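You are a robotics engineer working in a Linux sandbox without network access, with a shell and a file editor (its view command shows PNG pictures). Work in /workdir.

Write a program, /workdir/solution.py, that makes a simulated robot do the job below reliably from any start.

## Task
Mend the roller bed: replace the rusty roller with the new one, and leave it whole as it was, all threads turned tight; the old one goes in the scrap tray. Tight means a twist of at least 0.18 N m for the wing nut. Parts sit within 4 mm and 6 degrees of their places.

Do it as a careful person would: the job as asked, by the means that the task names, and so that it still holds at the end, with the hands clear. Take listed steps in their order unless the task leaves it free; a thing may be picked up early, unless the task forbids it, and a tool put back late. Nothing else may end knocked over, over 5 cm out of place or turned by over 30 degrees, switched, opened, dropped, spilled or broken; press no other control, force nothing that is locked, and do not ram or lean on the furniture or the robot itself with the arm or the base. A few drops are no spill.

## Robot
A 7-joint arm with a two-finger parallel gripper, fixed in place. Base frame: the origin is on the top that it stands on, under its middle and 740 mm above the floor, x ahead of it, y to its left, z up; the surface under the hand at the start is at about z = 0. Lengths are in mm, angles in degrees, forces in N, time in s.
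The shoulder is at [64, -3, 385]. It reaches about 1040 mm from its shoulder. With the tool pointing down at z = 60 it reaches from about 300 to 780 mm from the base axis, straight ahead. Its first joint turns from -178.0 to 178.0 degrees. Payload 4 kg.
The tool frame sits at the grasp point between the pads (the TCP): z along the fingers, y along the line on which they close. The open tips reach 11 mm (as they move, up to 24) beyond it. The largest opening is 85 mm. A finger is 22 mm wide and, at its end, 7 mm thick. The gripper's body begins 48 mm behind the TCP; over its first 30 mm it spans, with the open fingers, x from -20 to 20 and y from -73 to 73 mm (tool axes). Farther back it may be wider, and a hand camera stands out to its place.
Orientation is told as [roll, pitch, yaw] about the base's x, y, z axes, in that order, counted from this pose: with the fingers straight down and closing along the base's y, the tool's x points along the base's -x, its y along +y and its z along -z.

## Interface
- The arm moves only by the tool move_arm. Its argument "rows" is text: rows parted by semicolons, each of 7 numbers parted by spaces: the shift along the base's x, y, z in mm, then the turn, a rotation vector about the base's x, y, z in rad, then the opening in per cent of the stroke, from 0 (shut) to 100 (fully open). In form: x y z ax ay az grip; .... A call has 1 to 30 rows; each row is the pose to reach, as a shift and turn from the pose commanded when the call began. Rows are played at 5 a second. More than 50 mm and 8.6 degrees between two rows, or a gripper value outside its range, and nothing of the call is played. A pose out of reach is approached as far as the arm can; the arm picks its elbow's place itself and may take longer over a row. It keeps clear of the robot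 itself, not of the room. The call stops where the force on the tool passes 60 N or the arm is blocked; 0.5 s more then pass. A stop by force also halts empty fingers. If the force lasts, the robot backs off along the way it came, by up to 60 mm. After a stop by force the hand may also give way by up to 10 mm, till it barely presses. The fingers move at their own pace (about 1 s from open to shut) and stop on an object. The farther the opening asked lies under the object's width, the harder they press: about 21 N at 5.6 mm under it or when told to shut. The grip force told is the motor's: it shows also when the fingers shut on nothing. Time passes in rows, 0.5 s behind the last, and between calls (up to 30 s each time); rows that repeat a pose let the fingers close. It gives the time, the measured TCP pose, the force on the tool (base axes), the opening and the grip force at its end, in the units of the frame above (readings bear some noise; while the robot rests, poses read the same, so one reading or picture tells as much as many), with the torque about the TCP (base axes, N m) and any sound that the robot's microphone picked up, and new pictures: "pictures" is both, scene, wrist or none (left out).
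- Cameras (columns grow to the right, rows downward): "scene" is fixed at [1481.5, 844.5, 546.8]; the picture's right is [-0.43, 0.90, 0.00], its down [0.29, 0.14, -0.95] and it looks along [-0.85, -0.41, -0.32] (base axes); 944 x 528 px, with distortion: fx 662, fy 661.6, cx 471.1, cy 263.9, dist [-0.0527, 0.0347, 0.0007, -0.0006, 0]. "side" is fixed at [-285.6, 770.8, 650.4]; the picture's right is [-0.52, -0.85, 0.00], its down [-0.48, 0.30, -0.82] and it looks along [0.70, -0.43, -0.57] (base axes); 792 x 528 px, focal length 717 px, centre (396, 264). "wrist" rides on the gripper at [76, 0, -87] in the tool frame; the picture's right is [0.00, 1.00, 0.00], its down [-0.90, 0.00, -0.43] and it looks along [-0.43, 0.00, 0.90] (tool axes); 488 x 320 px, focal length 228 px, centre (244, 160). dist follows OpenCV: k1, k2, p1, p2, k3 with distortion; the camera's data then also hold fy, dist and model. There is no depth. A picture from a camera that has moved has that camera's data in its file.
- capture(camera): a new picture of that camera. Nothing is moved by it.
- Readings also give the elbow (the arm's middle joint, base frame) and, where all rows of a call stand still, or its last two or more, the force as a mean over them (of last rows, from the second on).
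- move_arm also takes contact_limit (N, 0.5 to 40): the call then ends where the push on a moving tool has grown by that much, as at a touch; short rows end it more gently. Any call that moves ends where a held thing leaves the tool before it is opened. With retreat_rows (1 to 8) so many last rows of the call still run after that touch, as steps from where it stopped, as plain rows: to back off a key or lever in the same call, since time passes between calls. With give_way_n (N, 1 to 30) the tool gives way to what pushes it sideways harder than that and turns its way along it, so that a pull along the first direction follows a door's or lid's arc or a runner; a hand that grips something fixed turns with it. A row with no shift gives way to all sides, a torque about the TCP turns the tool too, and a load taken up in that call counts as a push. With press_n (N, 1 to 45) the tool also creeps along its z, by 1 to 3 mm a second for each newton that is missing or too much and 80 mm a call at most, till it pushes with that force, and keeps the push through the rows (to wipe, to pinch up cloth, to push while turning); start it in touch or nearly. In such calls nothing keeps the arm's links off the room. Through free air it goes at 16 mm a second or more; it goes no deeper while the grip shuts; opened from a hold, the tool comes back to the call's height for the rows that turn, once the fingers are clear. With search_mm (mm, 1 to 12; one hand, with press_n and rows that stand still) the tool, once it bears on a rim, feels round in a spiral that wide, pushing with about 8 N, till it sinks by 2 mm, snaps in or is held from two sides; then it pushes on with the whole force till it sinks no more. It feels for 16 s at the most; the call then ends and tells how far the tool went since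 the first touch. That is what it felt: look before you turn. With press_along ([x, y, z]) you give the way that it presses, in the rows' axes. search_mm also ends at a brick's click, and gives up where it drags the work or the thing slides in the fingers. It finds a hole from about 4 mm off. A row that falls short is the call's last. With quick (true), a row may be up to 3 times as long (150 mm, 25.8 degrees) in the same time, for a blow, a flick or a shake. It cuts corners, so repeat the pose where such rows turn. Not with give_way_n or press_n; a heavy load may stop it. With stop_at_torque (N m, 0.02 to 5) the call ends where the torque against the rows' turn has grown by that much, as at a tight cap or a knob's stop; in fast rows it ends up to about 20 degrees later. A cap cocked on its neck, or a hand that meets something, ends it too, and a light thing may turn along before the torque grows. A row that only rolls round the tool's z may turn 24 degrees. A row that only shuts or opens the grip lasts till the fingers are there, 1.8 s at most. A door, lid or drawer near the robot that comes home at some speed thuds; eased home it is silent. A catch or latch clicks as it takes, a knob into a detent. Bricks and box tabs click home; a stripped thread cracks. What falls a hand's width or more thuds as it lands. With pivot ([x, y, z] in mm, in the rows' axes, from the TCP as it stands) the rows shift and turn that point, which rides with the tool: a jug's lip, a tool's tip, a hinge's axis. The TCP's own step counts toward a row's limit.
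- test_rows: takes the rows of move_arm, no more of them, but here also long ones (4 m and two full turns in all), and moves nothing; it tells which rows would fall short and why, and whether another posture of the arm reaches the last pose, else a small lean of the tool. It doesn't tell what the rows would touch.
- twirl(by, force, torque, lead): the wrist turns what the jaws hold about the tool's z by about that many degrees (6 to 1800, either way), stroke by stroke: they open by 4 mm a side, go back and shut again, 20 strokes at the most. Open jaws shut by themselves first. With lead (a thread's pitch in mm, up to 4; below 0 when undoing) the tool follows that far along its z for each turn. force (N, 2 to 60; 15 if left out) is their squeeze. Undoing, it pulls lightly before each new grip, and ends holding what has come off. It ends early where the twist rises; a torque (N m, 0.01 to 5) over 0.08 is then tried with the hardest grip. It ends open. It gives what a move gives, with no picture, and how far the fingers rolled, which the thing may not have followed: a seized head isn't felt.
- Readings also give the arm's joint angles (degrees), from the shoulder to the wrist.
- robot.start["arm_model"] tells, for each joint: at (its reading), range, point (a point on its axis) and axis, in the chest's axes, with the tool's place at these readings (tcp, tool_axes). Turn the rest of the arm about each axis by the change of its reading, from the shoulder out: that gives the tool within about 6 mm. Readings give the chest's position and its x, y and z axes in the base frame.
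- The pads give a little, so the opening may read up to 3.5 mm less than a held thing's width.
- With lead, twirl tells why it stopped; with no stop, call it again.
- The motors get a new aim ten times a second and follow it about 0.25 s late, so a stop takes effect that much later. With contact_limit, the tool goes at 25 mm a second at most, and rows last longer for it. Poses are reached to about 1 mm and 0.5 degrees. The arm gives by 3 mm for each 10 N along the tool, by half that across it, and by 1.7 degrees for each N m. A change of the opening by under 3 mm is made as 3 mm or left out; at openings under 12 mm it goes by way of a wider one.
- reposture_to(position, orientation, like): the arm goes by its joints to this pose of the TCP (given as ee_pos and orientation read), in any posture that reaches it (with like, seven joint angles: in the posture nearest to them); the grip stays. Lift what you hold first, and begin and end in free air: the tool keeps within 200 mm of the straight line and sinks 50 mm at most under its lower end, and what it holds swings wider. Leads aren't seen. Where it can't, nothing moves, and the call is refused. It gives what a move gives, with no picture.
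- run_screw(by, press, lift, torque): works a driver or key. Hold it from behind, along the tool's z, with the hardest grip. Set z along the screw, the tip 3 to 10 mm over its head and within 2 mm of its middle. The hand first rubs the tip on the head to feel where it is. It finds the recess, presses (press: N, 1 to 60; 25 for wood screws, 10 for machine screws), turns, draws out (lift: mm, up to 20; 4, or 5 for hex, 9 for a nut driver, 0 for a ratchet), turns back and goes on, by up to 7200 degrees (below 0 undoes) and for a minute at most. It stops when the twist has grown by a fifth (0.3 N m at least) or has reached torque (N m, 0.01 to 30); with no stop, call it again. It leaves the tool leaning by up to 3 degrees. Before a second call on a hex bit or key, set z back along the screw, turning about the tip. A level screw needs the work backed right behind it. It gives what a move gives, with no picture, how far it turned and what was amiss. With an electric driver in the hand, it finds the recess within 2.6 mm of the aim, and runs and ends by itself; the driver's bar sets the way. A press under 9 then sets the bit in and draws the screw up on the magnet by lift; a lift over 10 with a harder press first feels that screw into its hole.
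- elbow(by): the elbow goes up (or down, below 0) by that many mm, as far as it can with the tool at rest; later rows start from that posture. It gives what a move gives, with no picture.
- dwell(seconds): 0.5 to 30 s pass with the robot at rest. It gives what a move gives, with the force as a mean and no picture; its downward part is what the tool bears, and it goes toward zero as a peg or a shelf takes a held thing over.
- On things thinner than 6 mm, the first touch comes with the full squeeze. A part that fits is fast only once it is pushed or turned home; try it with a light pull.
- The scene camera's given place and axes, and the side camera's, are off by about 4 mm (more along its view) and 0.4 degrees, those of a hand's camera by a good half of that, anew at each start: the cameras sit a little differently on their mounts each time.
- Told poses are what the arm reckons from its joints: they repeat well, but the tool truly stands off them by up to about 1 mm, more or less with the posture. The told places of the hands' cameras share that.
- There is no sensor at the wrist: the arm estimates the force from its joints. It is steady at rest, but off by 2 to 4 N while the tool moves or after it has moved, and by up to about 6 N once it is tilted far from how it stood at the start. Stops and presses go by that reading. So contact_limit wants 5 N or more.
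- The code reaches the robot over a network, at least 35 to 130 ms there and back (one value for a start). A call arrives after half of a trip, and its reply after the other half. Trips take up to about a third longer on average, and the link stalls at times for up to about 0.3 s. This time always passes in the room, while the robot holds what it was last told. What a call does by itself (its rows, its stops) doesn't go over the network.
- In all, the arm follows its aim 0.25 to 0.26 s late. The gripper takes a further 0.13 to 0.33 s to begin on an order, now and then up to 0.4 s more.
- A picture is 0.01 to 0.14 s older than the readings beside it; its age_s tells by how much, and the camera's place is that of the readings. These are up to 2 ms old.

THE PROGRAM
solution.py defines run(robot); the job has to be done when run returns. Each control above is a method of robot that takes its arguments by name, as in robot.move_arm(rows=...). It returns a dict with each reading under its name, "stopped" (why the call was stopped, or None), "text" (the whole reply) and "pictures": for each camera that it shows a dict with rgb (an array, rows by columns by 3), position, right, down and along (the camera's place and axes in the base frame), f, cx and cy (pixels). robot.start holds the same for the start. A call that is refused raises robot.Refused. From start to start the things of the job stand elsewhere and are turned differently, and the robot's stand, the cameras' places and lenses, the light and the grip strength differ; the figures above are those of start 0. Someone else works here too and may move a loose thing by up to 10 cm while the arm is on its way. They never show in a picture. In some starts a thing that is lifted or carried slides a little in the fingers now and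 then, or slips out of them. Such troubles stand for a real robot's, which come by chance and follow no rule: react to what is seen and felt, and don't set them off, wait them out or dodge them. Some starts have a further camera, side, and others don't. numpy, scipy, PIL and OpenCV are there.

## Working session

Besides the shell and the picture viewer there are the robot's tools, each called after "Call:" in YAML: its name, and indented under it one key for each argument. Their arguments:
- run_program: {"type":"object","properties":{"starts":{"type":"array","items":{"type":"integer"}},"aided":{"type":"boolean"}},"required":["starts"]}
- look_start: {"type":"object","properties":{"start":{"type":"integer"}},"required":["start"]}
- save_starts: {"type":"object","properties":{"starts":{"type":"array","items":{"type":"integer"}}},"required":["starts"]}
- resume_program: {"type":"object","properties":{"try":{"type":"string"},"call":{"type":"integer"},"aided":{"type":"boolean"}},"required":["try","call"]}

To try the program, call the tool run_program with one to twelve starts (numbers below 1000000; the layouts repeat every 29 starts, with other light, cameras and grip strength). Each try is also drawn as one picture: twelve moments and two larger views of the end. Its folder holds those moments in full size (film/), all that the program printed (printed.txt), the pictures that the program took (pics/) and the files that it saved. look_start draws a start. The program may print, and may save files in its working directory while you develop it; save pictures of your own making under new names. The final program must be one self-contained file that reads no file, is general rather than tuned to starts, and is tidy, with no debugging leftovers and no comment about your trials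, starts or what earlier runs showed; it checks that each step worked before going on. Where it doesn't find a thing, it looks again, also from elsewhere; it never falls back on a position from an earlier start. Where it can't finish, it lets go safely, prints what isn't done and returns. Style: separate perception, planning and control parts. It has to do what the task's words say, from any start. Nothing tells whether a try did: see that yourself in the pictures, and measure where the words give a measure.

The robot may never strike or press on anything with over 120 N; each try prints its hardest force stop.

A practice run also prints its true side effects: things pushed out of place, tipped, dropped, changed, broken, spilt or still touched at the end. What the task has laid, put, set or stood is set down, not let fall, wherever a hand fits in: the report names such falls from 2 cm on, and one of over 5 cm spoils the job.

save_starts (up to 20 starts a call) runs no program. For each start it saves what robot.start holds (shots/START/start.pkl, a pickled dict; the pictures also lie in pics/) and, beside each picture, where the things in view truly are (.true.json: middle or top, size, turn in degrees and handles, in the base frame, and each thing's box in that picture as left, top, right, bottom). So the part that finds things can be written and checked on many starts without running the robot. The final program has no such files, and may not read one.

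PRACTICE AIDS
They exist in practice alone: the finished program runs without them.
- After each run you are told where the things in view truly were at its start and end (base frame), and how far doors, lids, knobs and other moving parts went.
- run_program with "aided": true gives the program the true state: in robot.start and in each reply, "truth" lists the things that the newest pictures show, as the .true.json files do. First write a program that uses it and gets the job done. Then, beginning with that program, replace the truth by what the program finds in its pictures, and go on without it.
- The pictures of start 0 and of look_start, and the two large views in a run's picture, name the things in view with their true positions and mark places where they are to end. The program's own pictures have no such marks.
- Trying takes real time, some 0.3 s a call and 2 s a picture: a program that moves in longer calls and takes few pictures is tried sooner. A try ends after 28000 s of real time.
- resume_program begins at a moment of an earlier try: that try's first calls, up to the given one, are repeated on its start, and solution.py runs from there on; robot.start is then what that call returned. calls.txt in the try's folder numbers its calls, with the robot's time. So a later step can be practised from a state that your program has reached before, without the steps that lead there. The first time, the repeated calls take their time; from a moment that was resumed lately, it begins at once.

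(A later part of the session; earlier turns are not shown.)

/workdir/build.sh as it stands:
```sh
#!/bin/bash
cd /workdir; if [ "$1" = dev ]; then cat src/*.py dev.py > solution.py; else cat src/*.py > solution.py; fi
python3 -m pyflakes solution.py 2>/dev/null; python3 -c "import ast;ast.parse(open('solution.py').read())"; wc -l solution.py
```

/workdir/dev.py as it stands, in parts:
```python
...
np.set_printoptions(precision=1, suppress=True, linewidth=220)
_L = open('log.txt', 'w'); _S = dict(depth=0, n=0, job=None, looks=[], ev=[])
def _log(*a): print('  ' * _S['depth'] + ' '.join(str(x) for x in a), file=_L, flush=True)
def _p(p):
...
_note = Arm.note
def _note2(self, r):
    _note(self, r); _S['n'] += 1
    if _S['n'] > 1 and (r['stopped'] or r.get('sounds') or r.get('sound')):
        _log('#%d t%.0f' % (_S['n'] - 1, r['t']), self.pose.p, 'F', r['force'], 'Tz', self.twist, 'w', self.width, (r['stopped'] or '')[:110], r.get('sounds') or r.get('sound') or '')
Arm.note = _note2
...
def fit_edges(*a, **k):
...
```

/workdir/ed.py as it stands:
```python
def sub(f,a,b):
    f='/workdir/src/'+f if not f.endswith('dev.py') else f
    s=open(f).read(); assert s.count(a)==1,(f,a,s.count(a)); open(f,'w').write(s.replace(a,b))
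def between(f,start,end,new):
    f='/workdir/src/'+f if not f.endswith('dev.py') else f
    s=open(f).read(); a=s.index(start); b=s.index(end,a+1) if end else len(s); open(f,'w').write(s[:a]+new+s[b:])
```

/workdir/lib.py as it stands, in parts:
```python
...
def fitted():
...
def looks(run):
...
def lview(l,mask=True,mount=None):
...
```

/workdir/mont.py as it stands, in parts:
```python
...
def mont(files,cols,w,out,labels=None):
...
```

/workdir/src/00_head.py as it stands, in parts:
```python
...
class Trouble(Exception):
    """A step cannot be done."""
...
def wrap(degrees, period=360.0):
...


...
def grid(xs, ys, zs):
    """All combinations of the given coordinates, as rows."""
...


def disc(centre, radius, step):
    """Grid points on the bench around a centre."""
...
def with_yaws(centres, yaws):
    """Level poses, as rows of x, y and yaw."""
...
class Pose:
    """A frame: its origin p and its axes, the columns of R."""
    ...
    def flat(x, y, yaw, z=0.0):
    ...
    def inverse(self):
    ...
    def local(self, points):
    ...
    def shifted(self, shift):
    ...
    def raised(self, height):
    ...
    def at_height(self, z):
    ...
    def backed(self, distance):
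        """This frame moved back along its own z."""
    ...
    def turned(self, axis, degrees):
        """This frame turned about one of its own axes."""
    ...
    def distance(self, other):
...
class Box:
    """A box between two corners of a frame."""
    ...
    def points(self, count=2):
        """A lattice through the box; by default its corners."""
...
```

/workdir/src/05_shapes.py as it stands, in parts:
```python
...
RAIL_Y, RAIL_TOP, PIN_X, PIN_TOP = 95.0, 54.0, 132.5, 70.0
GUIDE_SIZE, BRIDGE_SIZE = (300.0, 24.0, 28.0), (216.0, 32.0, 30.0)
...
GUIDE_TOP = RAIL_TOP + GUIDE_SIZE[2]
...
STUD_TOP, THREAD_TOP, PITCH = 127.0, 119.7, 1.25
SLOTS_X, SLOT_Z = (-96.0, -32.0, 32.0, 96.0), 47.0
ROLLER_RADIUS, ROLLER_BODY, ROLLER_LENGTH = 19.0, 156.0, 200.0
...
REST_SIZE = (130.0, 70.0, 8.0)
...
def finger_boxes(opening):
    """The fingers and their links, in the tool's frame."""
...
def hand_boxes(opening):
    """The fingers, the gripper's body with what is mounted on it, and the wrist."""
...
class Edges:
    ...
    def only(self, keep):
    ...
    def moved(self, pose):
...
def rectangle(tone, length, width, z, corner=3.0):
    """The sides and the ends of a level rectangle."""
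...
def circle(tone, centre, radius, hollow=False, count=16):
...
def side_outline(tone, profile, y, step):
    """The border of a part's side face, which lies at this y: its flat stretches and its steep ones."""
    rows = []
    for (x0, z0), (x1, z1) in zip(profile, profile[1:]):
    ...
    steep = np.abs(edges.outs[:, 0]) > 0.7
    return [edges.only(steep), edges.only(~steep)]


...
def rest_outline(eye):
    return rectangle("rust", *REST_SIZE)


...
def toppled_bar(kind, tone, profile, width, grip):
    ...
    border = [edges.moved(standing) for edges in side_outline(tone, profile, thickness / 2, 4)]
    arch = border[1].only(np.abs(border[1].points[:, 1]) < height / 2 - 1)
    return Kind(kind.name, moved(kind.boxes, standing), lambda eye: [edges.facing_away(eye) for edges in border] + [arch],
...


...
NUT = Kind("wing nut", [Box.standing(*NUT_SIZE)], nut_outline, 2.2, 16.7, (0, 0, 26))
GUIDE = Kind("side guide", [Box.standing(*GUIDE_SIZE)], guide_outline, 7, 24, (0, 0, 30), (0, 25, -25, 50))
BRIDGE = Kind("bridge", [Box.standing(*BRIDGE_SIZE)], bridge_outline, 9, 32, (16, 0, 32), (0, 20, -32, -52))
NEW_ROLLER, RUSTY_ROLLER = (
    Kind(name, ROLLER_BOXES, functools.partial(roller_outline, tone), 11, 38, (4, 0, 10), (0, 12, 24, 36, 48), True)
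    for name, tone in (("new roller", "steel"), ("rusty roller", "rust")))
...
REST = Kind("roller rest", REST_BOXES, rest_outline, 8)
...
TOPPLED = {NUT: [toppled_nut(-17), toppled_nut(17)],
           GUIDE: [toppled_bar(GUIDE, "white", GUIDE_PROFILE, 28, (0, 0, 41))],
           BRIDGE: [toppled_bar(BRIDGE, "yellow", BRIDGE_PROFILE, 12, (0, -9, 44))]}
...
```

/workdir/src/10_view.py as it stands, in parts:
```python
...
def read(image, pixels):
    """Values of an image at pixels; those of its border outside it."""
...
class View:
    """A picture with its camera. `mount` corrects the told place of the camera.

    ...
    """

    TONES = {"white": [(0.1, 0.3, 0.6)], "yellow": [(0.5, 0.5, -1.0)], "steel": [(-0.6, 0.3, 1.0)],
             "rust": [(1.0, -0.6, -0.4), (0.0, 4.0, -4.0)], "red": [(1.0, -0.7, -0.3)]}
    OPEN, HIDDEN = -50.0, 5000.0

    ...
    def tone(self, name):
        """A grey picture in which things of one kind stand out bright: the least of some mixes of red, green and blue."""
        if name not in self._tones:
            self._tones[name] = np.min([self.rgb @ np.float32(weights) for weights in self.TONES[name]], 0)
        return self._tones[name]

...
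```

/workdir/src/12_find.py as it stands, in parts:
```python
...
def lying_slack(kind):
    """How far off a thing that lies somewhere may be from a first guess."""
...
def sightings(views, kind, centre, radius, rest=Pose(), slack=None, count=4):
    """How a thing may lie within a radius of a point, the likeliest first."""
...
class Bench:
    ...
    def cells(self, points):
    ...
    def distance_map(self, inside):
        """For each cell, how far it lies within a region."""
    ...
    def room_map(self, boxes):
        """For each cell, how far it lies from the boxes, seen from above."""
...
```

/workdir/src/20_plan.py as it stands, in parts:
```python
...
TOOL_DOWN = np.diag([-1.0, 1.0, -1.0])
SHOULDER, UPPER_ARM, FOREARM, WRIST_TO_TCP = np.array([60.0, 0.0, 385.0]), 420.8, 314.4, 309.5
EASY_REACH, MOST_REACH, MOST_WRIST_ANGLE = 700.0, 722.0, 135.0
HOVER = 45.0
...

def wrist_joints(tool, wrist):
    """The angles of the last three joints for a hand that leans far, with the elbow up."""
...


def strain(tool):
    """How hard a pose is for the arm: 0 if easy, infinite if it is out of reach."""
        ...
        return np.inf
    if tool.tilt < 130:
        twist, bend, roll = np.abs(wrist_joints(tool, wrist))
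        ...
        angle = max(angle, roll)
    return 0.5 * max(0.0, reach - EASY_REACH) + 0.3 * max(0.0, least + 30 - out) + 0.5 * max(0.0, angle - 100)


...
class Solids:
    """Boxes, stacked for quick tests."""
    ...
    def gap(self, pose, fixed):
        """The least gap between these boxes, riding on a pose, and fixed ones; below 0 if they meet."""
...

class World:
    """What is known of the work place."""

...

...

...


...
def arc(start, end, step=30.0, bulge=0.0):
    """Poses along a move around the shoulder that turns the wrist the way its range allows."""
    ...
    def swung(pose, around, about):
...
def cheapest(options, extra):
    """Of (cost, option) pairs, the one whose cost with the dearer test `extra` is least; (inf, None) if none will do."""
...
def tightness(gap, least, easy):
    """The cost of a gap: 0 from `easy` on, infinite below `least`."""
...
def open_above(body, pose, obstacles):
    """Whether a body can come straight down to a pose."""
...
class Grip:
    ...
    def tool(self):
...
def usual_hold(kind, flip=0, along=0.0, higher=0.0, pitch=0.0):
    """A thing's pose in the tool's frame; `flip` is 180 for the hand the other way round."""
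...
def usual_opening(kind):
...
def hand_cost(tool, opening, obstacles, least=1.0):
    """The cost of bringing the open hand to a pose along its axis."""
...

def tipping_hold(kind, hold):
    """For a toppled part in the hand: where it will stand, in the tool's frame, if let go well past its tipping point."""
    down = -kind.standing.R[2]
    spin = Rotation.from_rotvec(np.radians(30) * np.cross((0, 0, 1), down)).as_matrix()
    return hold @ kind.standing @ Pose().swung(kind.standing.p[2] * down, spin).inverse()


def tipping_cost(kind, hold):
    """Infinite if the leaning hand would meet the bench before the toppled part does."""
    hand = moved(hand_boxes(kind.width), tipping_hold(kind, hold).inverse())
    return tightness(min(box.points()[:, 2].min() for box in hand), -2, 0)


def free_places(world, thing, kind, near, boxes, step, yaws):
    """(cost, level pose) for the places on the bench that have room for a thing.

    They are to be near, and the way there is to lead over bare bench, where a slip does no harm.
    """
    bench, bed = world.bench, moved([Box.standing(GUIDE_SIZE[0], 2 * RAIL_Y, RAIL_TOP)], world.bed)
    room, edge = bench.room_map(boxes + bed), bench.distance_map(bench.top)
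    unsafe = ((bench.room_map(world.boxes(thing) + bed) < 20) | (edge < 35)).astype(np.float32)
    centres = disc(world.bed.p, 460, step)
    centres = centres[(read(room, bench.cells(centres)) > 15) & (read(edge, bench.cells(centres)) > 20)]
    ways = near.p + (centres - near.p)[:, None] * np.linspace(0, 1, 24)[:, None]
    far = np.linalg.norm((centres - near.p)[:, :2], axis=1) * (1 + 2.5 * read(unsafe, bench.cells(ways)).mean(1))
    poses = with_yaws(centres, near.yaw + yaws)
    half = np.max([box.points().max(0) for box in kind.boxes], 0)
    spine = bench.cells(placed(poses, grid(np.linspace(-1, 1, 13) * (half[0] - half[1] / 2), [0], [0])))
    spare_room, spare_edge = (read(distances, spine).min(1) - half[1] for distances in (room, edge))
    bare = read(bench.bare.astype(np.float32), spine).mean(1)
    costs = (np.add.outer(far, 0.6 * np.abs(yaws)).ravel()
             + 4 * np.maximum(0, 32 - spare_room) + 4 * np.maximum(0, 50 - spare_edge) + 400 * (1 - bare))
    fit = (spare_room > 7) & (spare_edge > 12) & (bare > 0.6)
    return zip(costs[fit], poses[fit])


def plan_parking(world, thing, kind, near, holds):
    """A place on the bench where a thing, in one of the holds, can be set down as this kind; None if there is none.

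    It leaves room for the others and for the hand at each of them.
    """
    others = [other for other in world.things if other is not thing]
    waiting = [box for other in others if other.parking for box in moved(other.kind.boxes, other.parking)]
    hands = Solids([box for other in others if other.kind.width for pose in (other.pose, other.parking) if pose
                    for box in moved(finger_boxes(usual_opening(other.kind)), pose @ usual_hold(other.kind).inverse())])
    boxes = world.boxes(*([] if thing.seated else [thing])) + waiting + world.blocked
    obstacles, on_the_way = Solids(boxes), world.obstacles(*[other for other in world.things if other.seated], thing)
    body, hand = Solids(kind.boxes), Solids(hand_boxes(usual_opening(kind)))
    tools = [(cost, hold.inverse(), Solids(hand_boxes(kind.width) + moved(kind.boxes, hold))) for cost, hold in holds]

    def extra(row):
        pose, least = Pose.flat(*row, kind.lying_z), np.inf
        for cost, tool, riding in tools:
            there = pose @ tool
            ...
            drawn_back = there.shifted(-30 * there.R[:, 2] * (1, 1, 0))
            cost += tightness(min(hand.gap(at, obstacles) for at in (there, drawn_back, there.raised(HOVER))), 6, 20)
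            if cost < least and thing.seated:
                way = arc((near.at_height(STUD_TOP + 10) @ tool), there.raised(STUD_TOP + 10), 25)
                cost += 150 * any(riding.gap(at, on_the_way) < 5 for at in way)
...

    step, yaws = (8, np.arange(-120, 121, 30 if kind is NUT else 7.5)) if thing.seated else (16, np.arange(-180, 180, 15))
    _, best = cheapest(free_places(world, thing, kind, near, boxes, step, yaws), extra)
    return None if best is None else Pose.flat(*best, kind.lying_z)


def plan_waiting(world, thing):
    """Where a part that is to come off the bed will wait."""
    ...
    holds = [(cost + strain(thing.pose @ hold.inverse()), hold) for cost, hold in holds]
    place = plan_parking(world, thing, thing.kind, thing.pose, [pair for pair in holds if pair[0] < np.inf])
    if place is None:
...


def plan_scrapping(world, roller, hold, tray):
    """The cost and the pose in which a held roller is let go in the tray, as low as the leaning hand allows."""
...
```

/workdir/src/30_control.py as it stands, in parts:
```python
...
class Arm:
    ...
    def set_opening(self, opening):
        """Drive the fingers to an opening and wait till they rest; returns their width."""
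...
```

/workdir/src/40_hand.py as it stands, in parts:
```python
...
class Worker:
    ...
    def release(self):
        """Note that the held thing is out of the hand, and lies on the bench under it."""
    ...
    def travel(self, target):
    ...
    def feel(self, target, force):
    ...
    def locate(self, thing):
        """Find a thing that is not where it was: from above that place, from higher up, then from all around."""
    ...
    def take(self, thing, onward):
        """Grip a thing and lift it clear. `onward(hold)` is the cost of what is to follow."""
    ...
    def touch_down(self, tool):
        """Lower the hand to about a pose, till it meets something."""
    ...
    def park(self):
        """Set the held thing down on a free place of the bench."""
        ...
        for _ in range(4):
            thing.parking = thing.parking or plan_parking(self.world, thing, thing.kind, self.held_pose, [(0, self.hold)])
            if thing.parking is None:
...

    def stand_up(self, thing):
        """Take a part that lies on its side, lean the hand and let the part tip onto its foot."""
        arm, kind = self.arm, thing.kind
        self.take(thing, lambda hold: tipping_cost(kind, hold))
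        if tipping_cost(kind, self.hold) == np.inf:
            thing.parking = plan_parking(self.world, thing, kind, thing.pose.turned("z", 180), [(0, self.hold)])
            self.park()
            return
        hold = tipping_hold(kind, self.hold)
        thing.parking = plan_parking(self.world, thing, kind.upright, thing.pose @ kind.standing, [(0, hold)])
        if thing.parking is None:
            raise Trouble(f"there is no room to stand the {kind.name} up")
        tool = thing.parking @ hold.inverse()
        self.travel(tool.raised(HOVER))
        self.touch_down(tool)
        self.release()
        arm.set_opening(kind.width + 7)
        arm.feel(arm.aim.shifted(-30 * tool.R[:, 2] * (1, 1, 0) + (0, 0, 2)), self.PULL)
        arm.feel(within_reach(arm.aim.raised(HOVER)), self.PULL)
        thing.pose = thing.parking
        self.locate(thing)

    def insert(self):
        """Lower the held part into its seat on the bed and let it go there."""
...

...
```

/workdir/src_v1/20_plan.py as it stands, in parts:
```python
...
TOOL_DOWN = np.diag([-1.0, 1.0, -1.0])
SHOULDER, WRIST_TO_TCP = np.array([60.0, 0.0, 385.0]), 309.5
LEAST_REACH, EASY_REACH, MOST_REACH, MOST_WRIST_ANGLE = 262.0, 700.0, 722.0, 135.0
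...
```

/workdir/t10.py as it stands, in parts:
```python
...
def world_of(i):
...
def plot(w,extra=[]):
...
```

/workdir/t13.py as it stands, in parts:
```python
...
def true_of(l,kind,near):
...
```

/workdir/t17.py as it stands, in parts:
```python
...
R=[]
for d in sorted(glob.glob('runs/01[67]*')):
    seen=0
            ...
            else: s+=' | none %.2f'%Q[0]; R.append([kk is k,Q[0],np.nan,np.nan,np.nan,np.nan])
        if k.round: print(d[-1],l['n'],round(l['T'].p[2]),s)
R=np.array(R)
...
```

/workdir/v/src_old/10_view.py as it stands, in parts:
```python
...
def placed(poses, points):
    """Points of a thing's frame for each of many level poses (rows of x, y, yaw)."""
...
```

View /workdir/v/a.png

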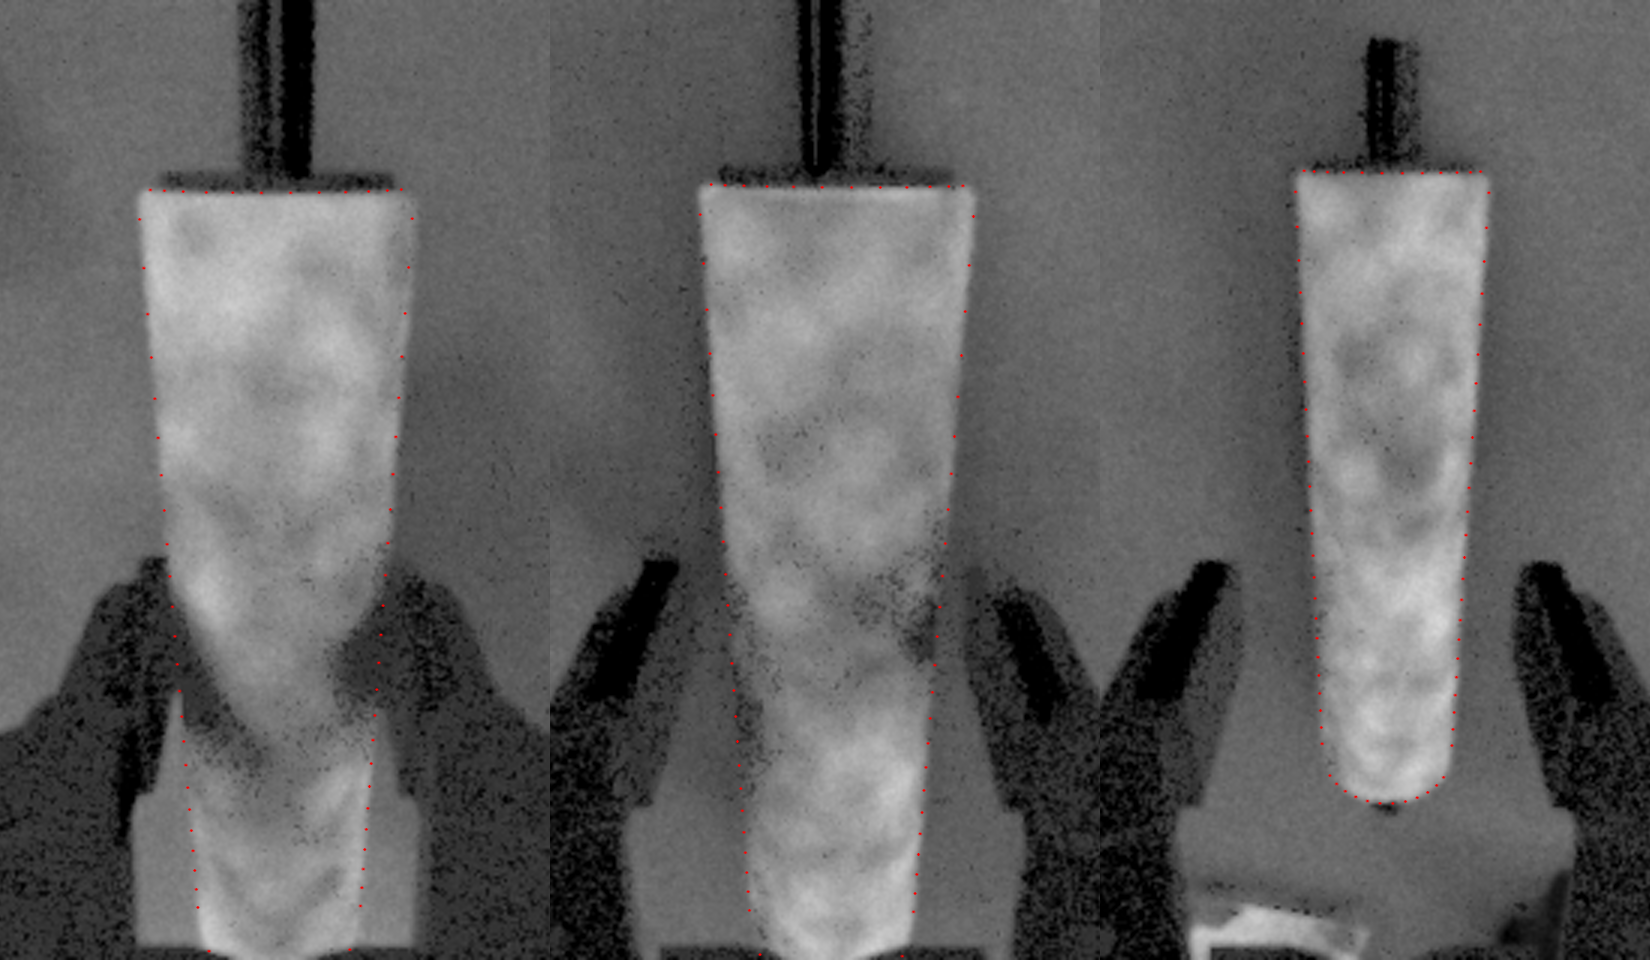

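```bash
cd /workdir && python3 - <<'E'
from ed import *
sub('10_view.py','''            self._tones[name] = np.min([self.rgb @ np.float32(weights) for weights in self.TONES[name]], 0)
''','''            rgb = self.rgb / (0.7 * self.rgb.sum(2, keepdims=True) + 0.12) if name == "rust" else self.rgb
            self._tones[name] = np.min([rgb @ np.float32(weights) for weights in self.TONES[name]], 0)
''')
sub('10_view.py','''"""A grey picture in which things of one kind stand out bright: the least of some mixes of red, green and blue."""''',
'''"""A grey picture in which things of one kind stand out bright: the least of some mixes of red, green and blue.

        Rust is dark, so it is told by its hue alone.
        """''')
E
sed -i "s#runs/01\[67\]\*')#runs/01[67]*')+glob.glob('runs/021*')#; s#if k.round: print#if k.round and Q[0]<.8: print#" t17.py; python3 t17.py "rusty roller"; cat t16.py | head -40; python3 - <<'E'
from lib import *
from t13 import K,true_of
L=looks('021_start9')
for n,l in L.items():
    if n<270 or n>300: continue
    v=lview(l); t=true_of(l,RUSTY_ROLLER,l['T'].p)
    if not t: continue
    P=Pose.flat(*t['centre'][:2],t['yaw']+90,t['centre'][2])
    p,q=fit_edges([v],RUSTY_ROLLER.outline,P,lying_slack(RUSTY_ROLLER)); print(n,round(q,2),np.round(p.p-P.p,1))
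for i,S,vs,bed,T in fitted():
    s=sightings(vs[:3],REST,bed.p,460)
    print(i,[(round(x.quality,2),np.round(bed.local(x.pose.p))[:2].tolist()) for x in s[:2]],end=';')
E
```

```text
67 fail 0 mean [ 0.9  0.   0.3 -1.9 -0.6] sd [0.  0.9 0.6 0.9 1.2] max [1.  1.6 1.6 3.5 3.4] yaw>12: 0
from t14 import *
from t13 import K
import sys
KK=dict(K); KK.update({k.name:k for k in (TRAY,REST,LEAFLET)})
def boxes_of(e):
    bed=e['bed']; B=STAND_BOXES+moved(FRAME_BOXES,bed)
    th=[(KK[n],Pose(p,R)) for n,p,R in e['things']]
    tx=[bed.local(p.p)[0] for k,p in th if k is TRAY][0]; s=np.sign(tx)
    for x in (-96,-32,96): B=B+moved(ROLLER_BOXES,bed@Pose.flat(s*x,0,90,47))
    for k,p in th:
        if k.name==e['kind'] and p.distance(e['last'])<1: continue
        B=B+moved(k.boxes,p)
    return B
def err(s,t):
    P=s.pose@s.kind.standing if s.kind.upright else s.pose; k=s.kind.upright or s.kind
    c=P((0,0,0 if k.round else k.boxes[0].high[2]/2))
    return 'q%.2f %s e%s t%.0f'%(s.quality,'SIDE' if s.kind.upright else '',c-t['centre'],level(k,P).tilt)
if __name__=='__main__':
  for e in sorted(drops(),key=lambda e:e['kind']):
    if len(e['L'])<3 or sys.argv[1] not in e['kind']: continue
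    k=K[e['kind']]; B=boxes_of(e); V=[lview(l).behind(B) for l in e['L']]; t=e['true']
    t0=time.time(); F=search_fallen(V[1:2] if k is NUT else V[:1],k,e['last'].p,150); t1=time.time()
    s=err(F,t) if F else None
    G=search_fallen(V[1:]+V[:1],k,F.pose.p,20 if k is NUT else 60) if F else None
    print(e['kind'][-5:],e['run'][9:],'z',t['centre'][2],'t',t['tilt'],'|',s,'|',err(G,t) if G else None,'%.0f %.0f'%(t1-t0,time.time()-t1),flush=True)
274 0.88 [-1.3 -0.1  1.5]
277 0.86 [-1.4 -0.5  0.4]
282 0.91 [ 0.2 -0.7  3.7]
284 0.86 [-0.5 -0.6  2.9]
286 0.85 [-0.4 -1.9  1.4]
290 0.76 [-1.8  0.5  2.2]
293 0.81 [-1.2 -0.7  0.6]
298 0.8 [ 0.9 -0.4  3. ]
19 [(0.52, [-177.0, 18.0]), (0.4, [-177.0, -14.0])];9 [(0.74, [-230.0, 17.0]), (0.54, [-207.0, 51.0])];10 [(0.57, [-176.0, 17.0]), (0.35, [-179.0, -20.0])];12 [(0.73, [-231.0, 17.0]), (0.58, [-206.0, -13.0])];15 [(0.83, [-230.0, 17.0]), (0.57, [-205.0, 50.0])];17 [(0.56, [-185.0, 17.0]), (0.35, [-180.0, -22.0])];2 [(0.56, [-185.0, 17.0]), (0.47, [-177.0, -17.0])];20 [(0.62, [-239.0, 17.0]), (0.58, [-207.0, 51.0])];21 [(0.54, [-231.0, 22.0]), (0.32, [-197.0, 52.0])];23 [(0.77, [-232.0, 20.0]), (0.52, [-205.0, 50.0])];24 [(0.68, [-237.0, 19.0]), (0.54, [-207.0, 52.0])];8 [(0.69, [-230.0, 20.0]), (0.58, [-204.0, 50.0])];
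```

```bash
cd /workdir && python3 - <<'E'
from ed import *
sub('10_view.py','''"rust": [(1.0, -0.6, -0.4), (0.0, 4.0, -4.0)], "red"''','''"rust": [(1.0, -0.6, -0.4), (0.0, 4.0, -4.0)], "wood": [(1.0, -0.3, -0.7)], "red"''')
sub('05_shapes.py','rectangle("rust", *REST_SIZE)','rectangle("wood", *REST_SIZE)')
sub('05_shapes.py','''its flat stretches and its steep ones."""''','''its steep stretches, its upper and its lower ones."""''')
sub('05_shapes.py','''    return [edges.only(steep), edges.only(~steep)]''','''    return [edges.only(steep)] + [edges.only(~steep & (way * edges.outs[:, 2] > 0)) for way in (1, -1)]''')
sub('05_shapes.py','arch = border[1].only(np.abs(border[1].points[:, 1]) < height / 2 - 1)','arch = border[2].only(np.abs(border[2].points[:, 1]) < height / 2 - 1)')
between('20_plan.py','def wrist_joints','def strain','')
between('20_plan.py','    if tool.tilt < 130:','    return 0.5 * max','')
sub('20_plan.py','''SHOULDER, UPPER_ARM, FOREARM, WRIST_TO_TCP = np.array([60.0, 0.0, 385.0]), 420.8, 314.4, 309.5''','''SHOULDER, WRIST_TO_TCP = np.array([60.0, 0.0, 385.0]), 309.5''')
between('20_plan.py','def tipping_hold','def free_places','''def tipping_hold(kind, hold):
    """For a toppled part in the hand: where it will stand, in the tool's frame, if let go well past its tipping point."""
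    down = -kind.standing.R[2]
    spin = Rotation.from_rotvec(np.radians(30) * np.cross((0, 0, 1), down)).as_matrix()
    return hold @ kind.standing @ Pose().swung(kind.standing.p[2] * down, spin).inverse()


def tipping_cost(kind, hold):
    """Infinite if the leaning hand would meet the bench before the toppled part does."""
    hand = moved(hand_boxes(kind.width), tipping_hold(kind, hold).inverse())
    return tightness(min(box.points()[:, 2].min() for box in hand), -2, 0)


''')
sub('20_plan.py','''    """A place on the bench where a thing, in one of the holds, can be set down as this kind; None if there is none.
''','''    """The cost and the place on the bench, or None, where a thing in one of the holds can be set down as this kind.
''')
sub('20_plan.py','''    _, best = cheapest(free_places(world, thing, kind, near, boxes, step, yaws), extra)
    return None if best is None else Pose.flat(*best, kind.lying_z)
''','''    cost, best = cheapest(free_places(world, thing, kind, near, boxes, step, yaws), extra)
    return cost, None if best is None else Pose.flat(*best, kind.lying_z)


def plan_tipping(world, thing, hold):
    """The cost, the place and the tool's pose there for standing up a toppled part in this hold."""
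    kind, plans = thing.kind, [(np.inf, None, None)]
    for flip in (0, 180) if kind.symmetric else (0,):
        standing = tipping_hold(kind, hold.turned("z", flip))
        cost, place = plan_parking(world, thing, kind.upright, thing.pose.turned("z", flip) @ kind.standing, [(0, standing)])
        plans.append((cost, place, place and place @ standing.inverse()))
    return min(plans, key=lambda plan: plan[0])
''')
sub('20_plan.py','    place = plan_parking(world, thing, thing.kind, thing.pose, [pair','    _, place = plan_parking(world, thing, thing.kind, thing.pose, [pair')
sub('20_plan.py','''            cost += tightness(min(hand.gap(at, obstacles) for at in (there, drawn_back, there.raised(HOVER))), 6, 20)
''','''            cost += tightness(min(hand.gap(at, obstacles) for at in (there, drawn_back, there.raised(HOVER))), 6, 20)
            cost += tightness(FOREARM.gap(Pose(drawn_back.backed(WRIST_TO_TCP).p), obstacles), 0, 30)
''')
sub('20_plan.py','''class World:''','''FOREARM = Solids([Box.standing(170, 170, 100)])


class World:''')
sub('40_hand.py','thing.parking = thing.parking or plan_parking(self.world, thing, thing.kind, self.held_pose, [(0, self.hold)])','thing.parking = thing.parking or plan_parking(self.world, thing, thing.kind, self.held_pose, [(0, self.hold)])[1]')
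E
cat > t18.py <<'E'
from t10 import *
for i in range(int(sys.argv[1]),29,2):
    w=world_of(i)
    for th in w.things[:5]: th.parking=plan_waiting(w,th)
    for th in w.things[:5]: th.pose=th.parking
    s=''
    for th in (w.things[0],w.things[1],w.things[2],w.things[3]):
        k=th.kind; tk=TOPPLED[k][0]; t0=time.time(); th.kind=tk
        c,P,T=min((plan_tipping(w,th,usual_hold(tk,f)) for f in ((0,) if tk.symmetric else (0,180))),key=lambda p:p[0]); th.kind=k
        if P is None: s+=' | NONE %.0fs'%(time.time()-t0); continue
        s+=' | c%.0f d%.0f %.0fs'%(c,P.distance(th.pose),time.time()-t0)
    print(i,s,flush=True)
E
(python3 t18.py 0 > v/o0.txt &  python3 t18.py 1 > v/o1.txt; wait); sort -n v/o0.txt v/o1.txt; python3 - <<'E'
from lib import *
for i,S,vs,bed,T in fitted():
    s=sightings(vs[:3],REST,bed.p,460)
    print(i,[(round(x.quality,2),np.round(bed.local(x.pose.p))[:2].tolist()) for x in s[:1]],end=';')
E
```

```text
0  | c1678 d590 0s | c463 d360 0s | c359 d100 0s | c342 d25 0s
1  | c304 d272 0s | c311 d272 0s | c274 d227 0s | c157 d18 0s
2  | c1539 d438 0s | c331 d248 1s | c286 d96 0s | c287 d0 0s
3  | c334 d181 0s | c366 d262 0s | c229 d181 0s | c157 d18 0s
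4  | c449 d180 0s | c684 d377 0s | c913 d283 0s | c612 d225 2s
5  | c226 d8 0s | NONE 1s | c90 d11 0s | c155 d8 0s
6  | c334 d181 0s | c311 d272 0s | c274 d227 0s | c157 d18 0s
7  | c957 d244 0s | c1174 d455 1s | c62 d36 0s | c307 d16 0s
8  | c1459 d587 0s | c1131 d464 0s | c125 d24 0s | c157 d18 0s
9  | c274 d132 0s | c699 d427 0s | c41 d8 0s | c107 d8 0s
10  | NONE 1s | NONE 1s | c2364 d791 2s | c316 d16 0s
11  | c392 d301 1s | c701 d329 0s | c155 d33 0s | c157 d18 0s
12  | c219 d11 0s | c863 d446 1s | c96 d51 0s | c107 d8 0s
13  | c259 d155 0s | c175 d176 0s | c163 d62 0s | c160 d11 0s
14  | c189 d107 0s | c1233 d439 0s | c287 d72 0s | c157 d18 0s
15  | c261 d18 0s | c743 d382 0s | c392 d133 0s | c157 d18 0s
16  | c311 d187 0s | c312 d154 0s | c6 d18 1s | c307 d16 0s
17  | c349 d221 0s | c949 d416 0s | c431 d205 0s | c273 d24 2s
18  | c1922 d652 1s | c823 d371 0s | c154 d79 0s | c287 d0 1s
19  | c515 d144 1s | c1047 d511 3s | c922 d357 1s | c1046 d428 3s
20  | c236 d107 0s | c1421 d446 0s | c88 d43 0s | c157 d18 1s
21  | c892 d379 1s | c195 d140 1s | c200 d91 0s | c307 d16 0s
22  | c1049 d462 0s | c300 d91 0s | c172 d98 0s | c307 d16 1s
23  | c240 d115 0s | c709 d322 0s | c687 d211 0s | c160 d11 0s
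24  | c1709 d613 0s | c295 d142 0s | c234 d109 0s | c107 d8 0s
25  | c1759 d669 1s | c760 d362 1s | c1412 d541 0s | c617 d128 1s
26  | c324 d144 0s | c208 d108 0s | c329 d258 0s | c157 d18 0s
27  | c226 d8 0s | c589 d247 0s | c1789 d546 0s | c155 d8 0s
28  | c640 d246 0s | c344 d232 0s | c12 d11 0s | c612 d225 1s
19 [(0.24, [18.0, -50.0])];9 [(0.9, [-234.0, 20.0])];10 [(0.22, [15.0, 54.0])];12 [(0.91, [-234.0, 20.0])];15 [(0.88, [-233.0, 20.0])];17 [(0.47, [309.0, 110.0])];2 [(0.24, [15.0, -52.0])];20 [(0.66, [-235.0, 19.0])];21 [(0.78, [-234.0, 20.0])];23 [(0.89, [-235.0, 20.0])];24 [(0.91, [-235.0, 20.0])];8 [(0.56, [-233.0, 20.0])];
```

```bash
cd /workdir && python3 - <<'E'
from t10 import *
for tone in ([(1.0,-.6,-.4)],[(1.0,-.6,-.4),(0,4,-4)],[(1.5,-.6,-.9)]):
  View.TONES['wood']=tone
  for i,S,vs,bed,T in fitted():
    if i in (19,10,17,2): continue
    s=sightings(vs[:3],REST,bed.p,460)
    print(i,[round(x.quality,2) for x in s[:2]],end=';')
  print()
ims=[]
for i in (10,5,0,18,25,27):
    w=world_of(i)
    for th in w.things[:5]: th.parking=plan_waiting(w,th)
    for th in w.things[:5]: th.pose=th.parking
    th=w.things[0]; tk=TOPPLED[GUIDE][0]; th.kind=tk
    c,P,T=plan_tipping(w,th,usual_hold(tk)); ex=th.boxes
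    if P: ex+=moved(GUIDE.boxes,P)+moved(hand_boxes(30),T)
    im=plot(w,ex); f=lambda P:((w.bed.local(P)[:,:2]*(1,-1)+(560,500))/2).astype(np.int32)
    c=tuple(f(SHOULDER[None])[0].tolist()); cv2.circle(im,c,131,(0,160,0)); cv2.circle(im,c,345,(0,160,0)); ims.append(im)
mont.mont(ims,3,500,'v/a.png',[10,5,0,18,25,27])
E
```

```text
9 [0.81, 0.28];12 [0.85, 0.29];15 [0.83, 0.3];20 [0.62, 0.43];21 [0.65, 0.31];23 [0.85, 0.32];24 [0.87, 0.45];8 [0.53, 0.4];
9 [0.81, 0.37];12 [0.86, 0.47];15 [0.83, 0.41];20 [0.63, 0.5];21 [0.74, 0.18];23 [0.85, 0.47];24 [0.87, 0.44];8 [0.54, 0.2];
9 [0.96, 0.64];12 [0.95, 0.49];15 [0.91, 0.56];20 [0.69, 0.53];21 [0.85, 0.17];23 [0.93, 0.52];24 [0.93, 0.47];8 [0.59, 0.41];
```

View /workdir/v/a.png

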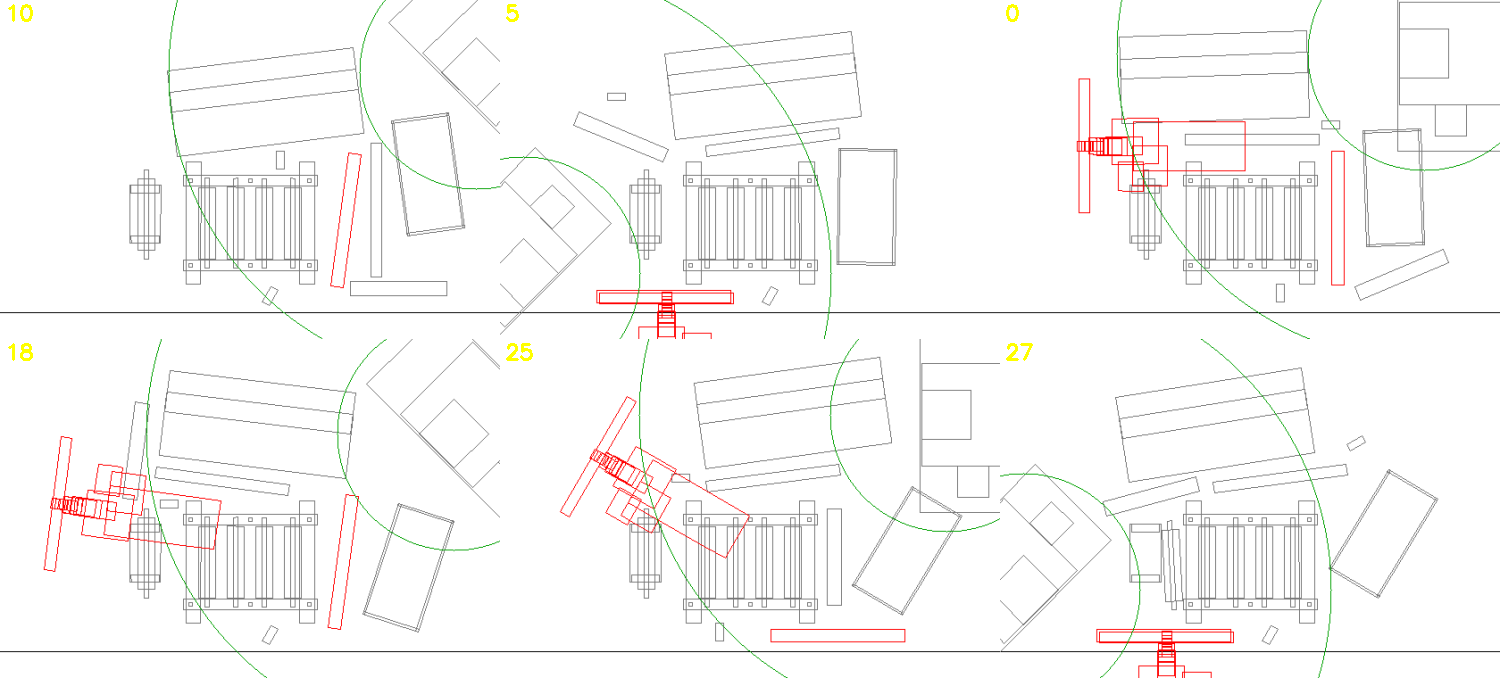

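```bash
cd /workdir && python3 - <<'E'
from ed import *
sub('10_view.py','"wood": [(1.0, -0.3, -0.7)]','"wood": [(1.5, -0.6, -0.9)]')
between('20_plan.py','def tipping_hold','def free_places','')
between('20_plan.py','def free_places','def plan_scrapping','''def free_places(world, thing, kind, near, boxes, step, yaws):
    """(cost, level pose) for the places on the bench that have room for a thing.

    They are to be near, and the way there is to lead over bare bench, where a slip does no harm.
    """
    bench, bed = world.bench, moved([Box.standing(GUIDE_SIZE[0], 2 * RAIL_Y, RAIL_TOP)], world.bed)
    room, edge = bench.room_map(boxes + bed), bench.distance_map(bench.top)
    unsafe = ((bench.room_map(world.boxes(thing) + bed) < 20) | (edge < 35)).astype(np.float32)
    centres = disc(world.bed.p, 460, step)
    centres = centres[(read(room, bench.cells(centres)) > 15) & (read(edge, bench.cells(centres)) > 20)]
    ways = near.p + (centres - near.p)[:, None] * np.linspace(0, 1, 24)[:, None]
    far = np.linalg.norm((centres - near.p)[:, :2], axis=1) * (1 + 2.5 * read(unsafe, bench.cells(ways)).mean(1))
    poses = with_yaws(centres, near.yaw + yaws)
    half = np.max([box.points().max(0) for box in kind.boxes], 0)
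    spine = bench.cells(placed(poses, grid(np.linspace(-1, 1, 13) * (half[0] - half[1] / 2), [0], [0])))
    spare_room, spare_edge = (read(distances, spine).min(1) - half[1] for distances in (room, edge))
    bare = read(bench.bare.astype(np.float32), spine).mean(1)
    costs = (np.add.outer(far, 0.6 * np.abs(yaws)).ravel()
             + 4 * np.maximum(0, 32 - spare_room) + 4 * np.maximum(0, 50 - spare_edge) + 400 * (1 - bare))
    fit = (spare_room > 7) & (spare_edge > 12) & (bare > 0.6)
    return [(cost, (*row, kind.lying_z)) for cost, row in zip(costs[fit], poses[fit])]


def places_on_rollers(world, near):
    """(cost, level pose) for a side guide that lies across the outer rollers of the bed."""
    places = []
    for first, last, shift in itertools.product(range(-60, 61, 15), range(-60, 61, 15), range(-32, 33, 16)):
        yaw = np.degrees(np.arctan2(last - first, SLOTS_X[-1] - SLOTS_X[0]))
        pose = world.bed @ Pose.flat(0, (first + last) / 2, yaw, SLOT_Z + ROLLER_RADIUS) @ Pose((shift, 0, 0))
        places += [(300 + pose.distance(near) + 2 * abs(yaw), (*pose.p[:2], pose.yaw + flip, pose.p[2])) for flip in (0, 180)]
    return places


def retaking_cost(kind, pose, obstacles):
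    """The cost of taking a thing from a pose with the hand upright."""
    tools = [pose @ usual_hold(kind, flip).inverse() for flip in (0, 180)]
    return min(strain(tool) + strain(tool.raised(90)) + hand_cost(tool, usual_opening(kind) - 4, obstacles) for tool in tools)


def plan_parking(world, thing, near, holds):
    """A place on the bench where a thing, in one of the holds, can be set down; None if there is none.

    It leaves room for the others and for the hand at each of them.
    """
    kind, others = thing.kind, [other for other in world.things if other is not thing]
    waiting = [box for other in others if other.parking for box in moved(other.kind.boxes, other.parking)]
    hands = Solids([box for other in others if other.kind.width for pose in (other.pose, other.parking) if pose
                    for box in moved(finger_boxes(usual_opening(other.kind)), pose @ usual_hold(other.kind).inverse())])
    boxes = world.boxes(*([] if thing.seated else [thing])) + waiting + world.blocked
    obstacles, on_the_way = Solids(boxes), world.obstacles(*[other for other in world.things if other.seated], thing)
    body, hand = Solids(kind.boxes), Solids(hand_boxes(usual_opening(kind)))
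    tools = [(cost, hold.inverse(), Solids(hand_boxes(kind.width) + moved(kind.boxes, hold))) for cost, hold in holds]

    def extra(row):
        pose, least = Pose.flat(*row), np.inf
        for cost, tool, riding in tools:
            there = pose @ tool
            cost += 2 * strain(there)
            if cost >= least or strain(there.raised(130)) == np.inf:
                continue
            if body.gap(pose, hands) < 5 or not open_above(body, pose, obstacles):
                break
            cost += tightness(min(hand.gap(at, obstacles) for at in (there, there.raised(HOVER))), 6, 20)
            if cost < least and thing.seated:
                way = arc((near.at_height(STUD_TOP + 10) @ tool), there.raised(STUD_TOP + 10), 25)
                cost += 150 * any(riding.gap(at, on_the_way) < 5 for at in way)
            least = min(least, cost)
        return least + (retaking_cost(kind, pose, obstacles) if kind.upright and least < np.inf else 0)

    step, yaws = (8, np.arange(-120, 121, 30 if kind is NUT else 7.5)) if thing.seated else (16, np.arange(-180, 180, 15))
    _, best = cheapest(free_places(world, thing, kind, near, boxes, step, yaws), extra)
    return best and Pose.flat(*best)


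def plan_waiting(world, thing):
    """Where a part that is to come off the bed will wait."""
    holds = [(8 * abs(pitch), usual_hold(thing.kind, flip, pitch=pitch)) for flip in (0, 180) for pitch in (0, -20, 20)]
    holds = [(cost + strain(thing.pose @ hold.inverse()), hold) for cost, hold in holds]
    place = plan_parking(world, thing, thing.pose, [pair for pair in holds if pair[0] < np.inf])
    if place is None:
        raise Trouble(f"there is no free place for the {thing.kind.name}")
    return place


def tipping_hold(kind, hold):
    """For a toppled part in the hand: where it will stand, in the tool's frame, if let go well past its tipping point."""
    down = -kind.standing.R[2]
    spin = Rotation.from_rotvec(np.radians(30) * np.cross((0, 0, 1), down)).as_matrix()
    return hold @ kind.standing @ Pose().swung(kind.standing.p[2] * down, spin).inverse()


def tipping_cost(kind, hold):
    """Infinite if the leaning hand would meet the bench before the toppled part does."""
    hand = moved(hand_boxes(kind.width), tipping_hold(kind, hold).inverse())
    return tightness(min(box.points()[:, 2].min() for box in hand), -2, 0)


def drawn_back(tool):
    """A leaning hand, moved level away from what it held."""
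    return tool.shifted(-30 * tool.R[:, 2] * (1, 1, 0))


def plan_tipping(world, thing, hold):
    """Where a toppled part in this hold is to stand up, and the tool's pose for that; None if there is no room."""
    kind, upright, boxes = thing.kind, thing.kind.upright, world.boxes(thing) + world.blocked
    near, obstacles = thing.pose @ kind.standing, Solids(boxes)
    body, hand, forearm = Solids(upright.boxes), Solids(hand_boxes(kind.width + 7)), Solids([Box.standing(170, 170, 100)])
    tools = [Pose.flat(0, 0, flip) @ tipping_hold(kind, hold.turned("z", flip)).inverse() for flip in (0, 180)[:1 + kind.symmetric]]

    def extra(option):
        pose = Pose.flat(*option[0])
        tool, over = pose @ option[1], 10.0 * (pose.p[2] > 0)
        cost = strain(tool) + strain(drawn_back(tool)) + strain(drawn_back(tool).raised(110))
        if cost == np.inf or body.gap(pose.raised(over), obstacles) < 7 or not open_above(body, pose, obstacles):
            return np.inf
        cost += tightness(min(hand.gap(at.raised(up), obstacles) for at in (tool, drawn_back(tool)) for up in (over, HOVER)), 6, 20)
        cost += tightness(forearm.gap(Pose(drawn_back(tool).backed(WRIST_TO_TCP).p), obstacles), 0, 30)
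        return cost + (retaking_cost(upright, pose, obstacles) if cost < np.inf else 0)

    places = free_places(world, thing, upright, near, boxes, 12, np.arange(-180, 180, 10))
    places += places_on_rollers(world, near) if upright is GUIDE else []
    _, best = cheapest([(cost, (row, tool)) for cost, row in places for tool in tools], extra)
    return best and (Pose.flat(*best[0]), Pose.flat(*best[0]) @ best[1])


''')
sub('20_plan.py','''FOREARM = Solids([Box.standing(170, 170, 100)])


''','')
sub('40_hand.py','thing.parking = thing.parking or plan_parking(self.world, thing, thing.kind, self.held_pose, [(0, self.hold)])[1]','thing.parking = thing.parking or plan_parking(self.world, thing, self.held_pose, [(0, self.hold)])')
between('40_hand.py','    def stand_up','    def insert','''    def stand_up(self, thing):
        """Take a part that lies on its side, lean the hand and let the part tip onto its foot."""
        arm, kind = self.arm, thing.kind
        self.take(thing, lambda hold: tipping_cost(kind, hold))
        if tipping_cost(kind, self.hold) == np.inf:
            thing.parking = None
            self.park()
            return
        plan = plan_tipping(self.world, thing, self.hold)
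        if plan is None:
            raise Trouble(f"there is no room to stand the {kind.name} up")
        place, tool = plan
        self.travel(tool.raised(HOVER))
        self.touch_down(tool)
        self.release()
        thing.kind, thing.pose = kind.upright, place
        arm.set_opening(kind.width + 7)
        arm.feel(drawn_back(arm.aim).raised(2), self.PULL)
        arm.feel(arm.aim.raised(HOVER), self.PULL)
        self.locate(thing)

''')
E
cat > t18.py <<'E'
from t10 import *
for i in range(int(sys.argv[1]),29,2):
    w=world_of(i)
    for th in w.things[:5]: th.parking=plan_waiting(w,th)
    for th in w.things[:5]: th.pose=th.parking
    s=''
    for th in (w.things[0],w.things[1],w.things[2],w.things[3]):
        k=th.kind; tk=TOPPLED[k][0]; t0=time.time(); th.kind=tk
        r=plan_tipping(w,th,usual_hold(tk)); th.kind=k
        if r is None: s+=' | NONE %.0fs'%(time.time()-t0); continue
        s+=' | z%.0f d%.0f %.0fs'%(r[0].p[2],r[0].distance(th.pose),time.time()-t0)
    print(i,s,flush=True)
E
(python3 t18.py 0 > v/o0.txt &  python3 t18.py 1 > v/o1.txt; wait); sort -n v/o0.txt v/o1.txt
```

```text
0  | z66 d179 1s | z66 d155 2s | z0 d113 0s | z0 d356 7s
1  | z0 d272 1s | z0 d281 0s | z0 d239 0s | z0 d4 1s
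2  | z66 d214 1s | z66 d322 3s | z0 d99 0s | z0 d9 0s
3  | z0 d187 1s | z0 d162 1s | z0 d170 0s | z0 d4 1s
4  | z0 d216 0s | z66 d148 1s | z0 d255 0s | z0 d424 7s
5  | z0 d9 0s | z66 d168 1s | z0 d14 0s | z0 d9 0s
6  | z0 d187 1s | z0 d281 0s | z0 d239 0s | z0 d4 0s
7  | z0 d163 0s | z66 d159 1s | z0 d101 2s | z0 d9 1s
8  | z0 d164 0s | z66 d236 1s | z0 d14 0s | z0 d4 1s
9  | z66 d186 2s | z66 d224 2s | z0 d14 0s | z0 d4 0s
10  | z66 d198 1s | z66 d264 1s | z0 d20 0s | z0 d9 1s
11  | z66 d181 2s | z66 d151 1s | NONE 1s | z0 d4 1s
12  | z0 d4 0s | z66 d178 1s | z0 d53 0s | z0 d13 0s
13  | z0 d176 4s | z0 d164 1s | z0 d62 0s | z0 d8 1s
14  | z0 d147 2s | z66 d159 1s | NONE 1s | z0 d4 1s
15  | z0 d20 0s | z66 d183 1s | z0 d632 1s | z0 d4 1s
16  | z0 d181 1s | z0 d150 1s | z0 d296 1s | z0 d9 1s
17  | z0 d140 0s | z66 d161 1s | z0 d625 2s | z0 d8 1s
18  | z66 d193 2s | z66 d174 1s | NONE 5s | z0 d9 1s
19  | z0 d149 0s | z66 d189 1s | NONE 2s | z0 d381 3s
20  | z0 d147 1s | z66 d161 1s | z0 d41 0s | z0 d4 0s
21  | z66 d157 1s | z0 d46 2s | z0 d173 1s | z0 d9 1s
22  | z66 d159 1s | z0 d76 0s | z0 d680 3s | z0 d9 1s
23  | z0 d106 0s | z66 d151 1s | z0 d610 1s | z0 d8 0s
24  | z66 d192 1s | z0 d130 0s | z0 d162 1s | z0 d4 0s
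25  | z66 d235 1s | z66 d154 1s | z0 d541 0s | z0 d412 6s
26  | z0 d173 1s | z0 d164 1s | z0 d202 1s | z0 d4 1s
27  | z0 d9 0s | z66 d182 1s | NONE 1s | z0 d9 0s
28  | z66 d211 1s | z0 d216 2s | z0 d135 1s | z0 d434 4s
```

```bash
cd /workdir && python3 - <<'E'
from ed import *
between('20_plan.py','def places_on_rollers','def retaking_cost','''def places_on_bed(world, kind, near):
    """(cost, level pose) for a side guide that lies across the outer rollers, or the bridge across the guides."""
    poses = [Pose.flat(end * x, 0, 90, GUIDE_TOP) for x in range(45, 116, 10) for end in (-1, 1) if kind is BRIDGE]
    for first, last, shift in grid(range(-60, 61, 15), range(-60, 61, 15), range(-32, 33, 16)) if kind is GUIDE else ():
        yaw = np.degrees(np.arctan2(last - first, SLOTS_X[-1] - SLOTS_X[0]))
        poses.append(Pose.flat(0, (first + last) / 2, yaw, SLOT_Z + ROLLER_RADIUS) @ Pose((shift, 0, 0)))
    poses = [(300 + 2 * abs(wrap(pose.yaw, 90)), world.bed @ pose.turned("z", flip)) for pose in poses for flip in (0, 180)]
    return [(cost + pose.distance(near), (*pose.p[:2], pose.yaw, pose.p[2])) for cost, pose in poses]


''')
sub('20_plan.py','''    places = free_places(world, thing, upright, near, boxes, 12, np.arange(-180, 180, 10))
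    places += places_on_rollers(world, near) if upright is GUIDE else []
''','''    places = free_places(world, thing, upright, near, boxes, 12, np.arange(-180, 180, 10)) + places_on_bed(world, upright, near)
''')
sub('/workdir/dev.py','''    _note(self, r); _S['n'] += 1
''','''    _note(self, r); _S['n'] += 1
    print('#%d t%.1f' % (_S['n'] - 1, r['t']), _p(self.pose), 'aim', _p(getattr(self, 'aim', None)), 'F', r['force'], 'T', r['wrist_torque'], 'w', self.width, np.array(r['joint angles']).round(), (r['stopped'] or '')[:60], file=_C, flush=True)
''')
sub('/workdir/dev.py',"_L = open('log.txt', 'w');","_L = open('log.txt', 'w'); _C = open('all.txt', 'w');")
E
sed -i 's/for th in (w.things\[0\],w.things\[1\],w.things\[2\],w.things\[3\]):/w.things[0].pose=w.things[0].seat; w.things[1].pose=w.things[1].seat\n    for th in (w.things[2],):/' t18.py; (python3 t18.py 0 > v/o0.txt &  python3 t18.py 1 > v/o1.txt; wait); sort -n v/o0.txt v/o1.txt | tr '\n' ';'; ./build.sh dev
```

```text
0  | z0 d113 0s;1  | z0 d54 0s;2  | z0 d68 1s;3  | z0 d23 1s;4  | z82 d197 1s;5  | z0 d14 0s;6  | z0 d43 0s;7  | z0 d111 3s;8  | z0 d14 0s;9  | z0 d14 0s;10  | z0 d128 1s;11  | z82 d226 0s;12  | z0 d53 0s;13  | z0 d14 0s;14  | z82 d272 1s;15  | z82 d351 0s;16  | z0 d69 1s;17  | z82 d173 1s;18  | z82 d297 3s;19  | z0 d158 0s;20  | z0 d41 0s;21  | z0 d173 1s;22  | z0 d67 1s;23  | z0 d260 1s;24  | z0 d16 0s;25  | z82 d110 0s;26  | z0 d82 1s;27  | z82 d199 0s;28  | z0 d31 0s;2012 solution.py
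```

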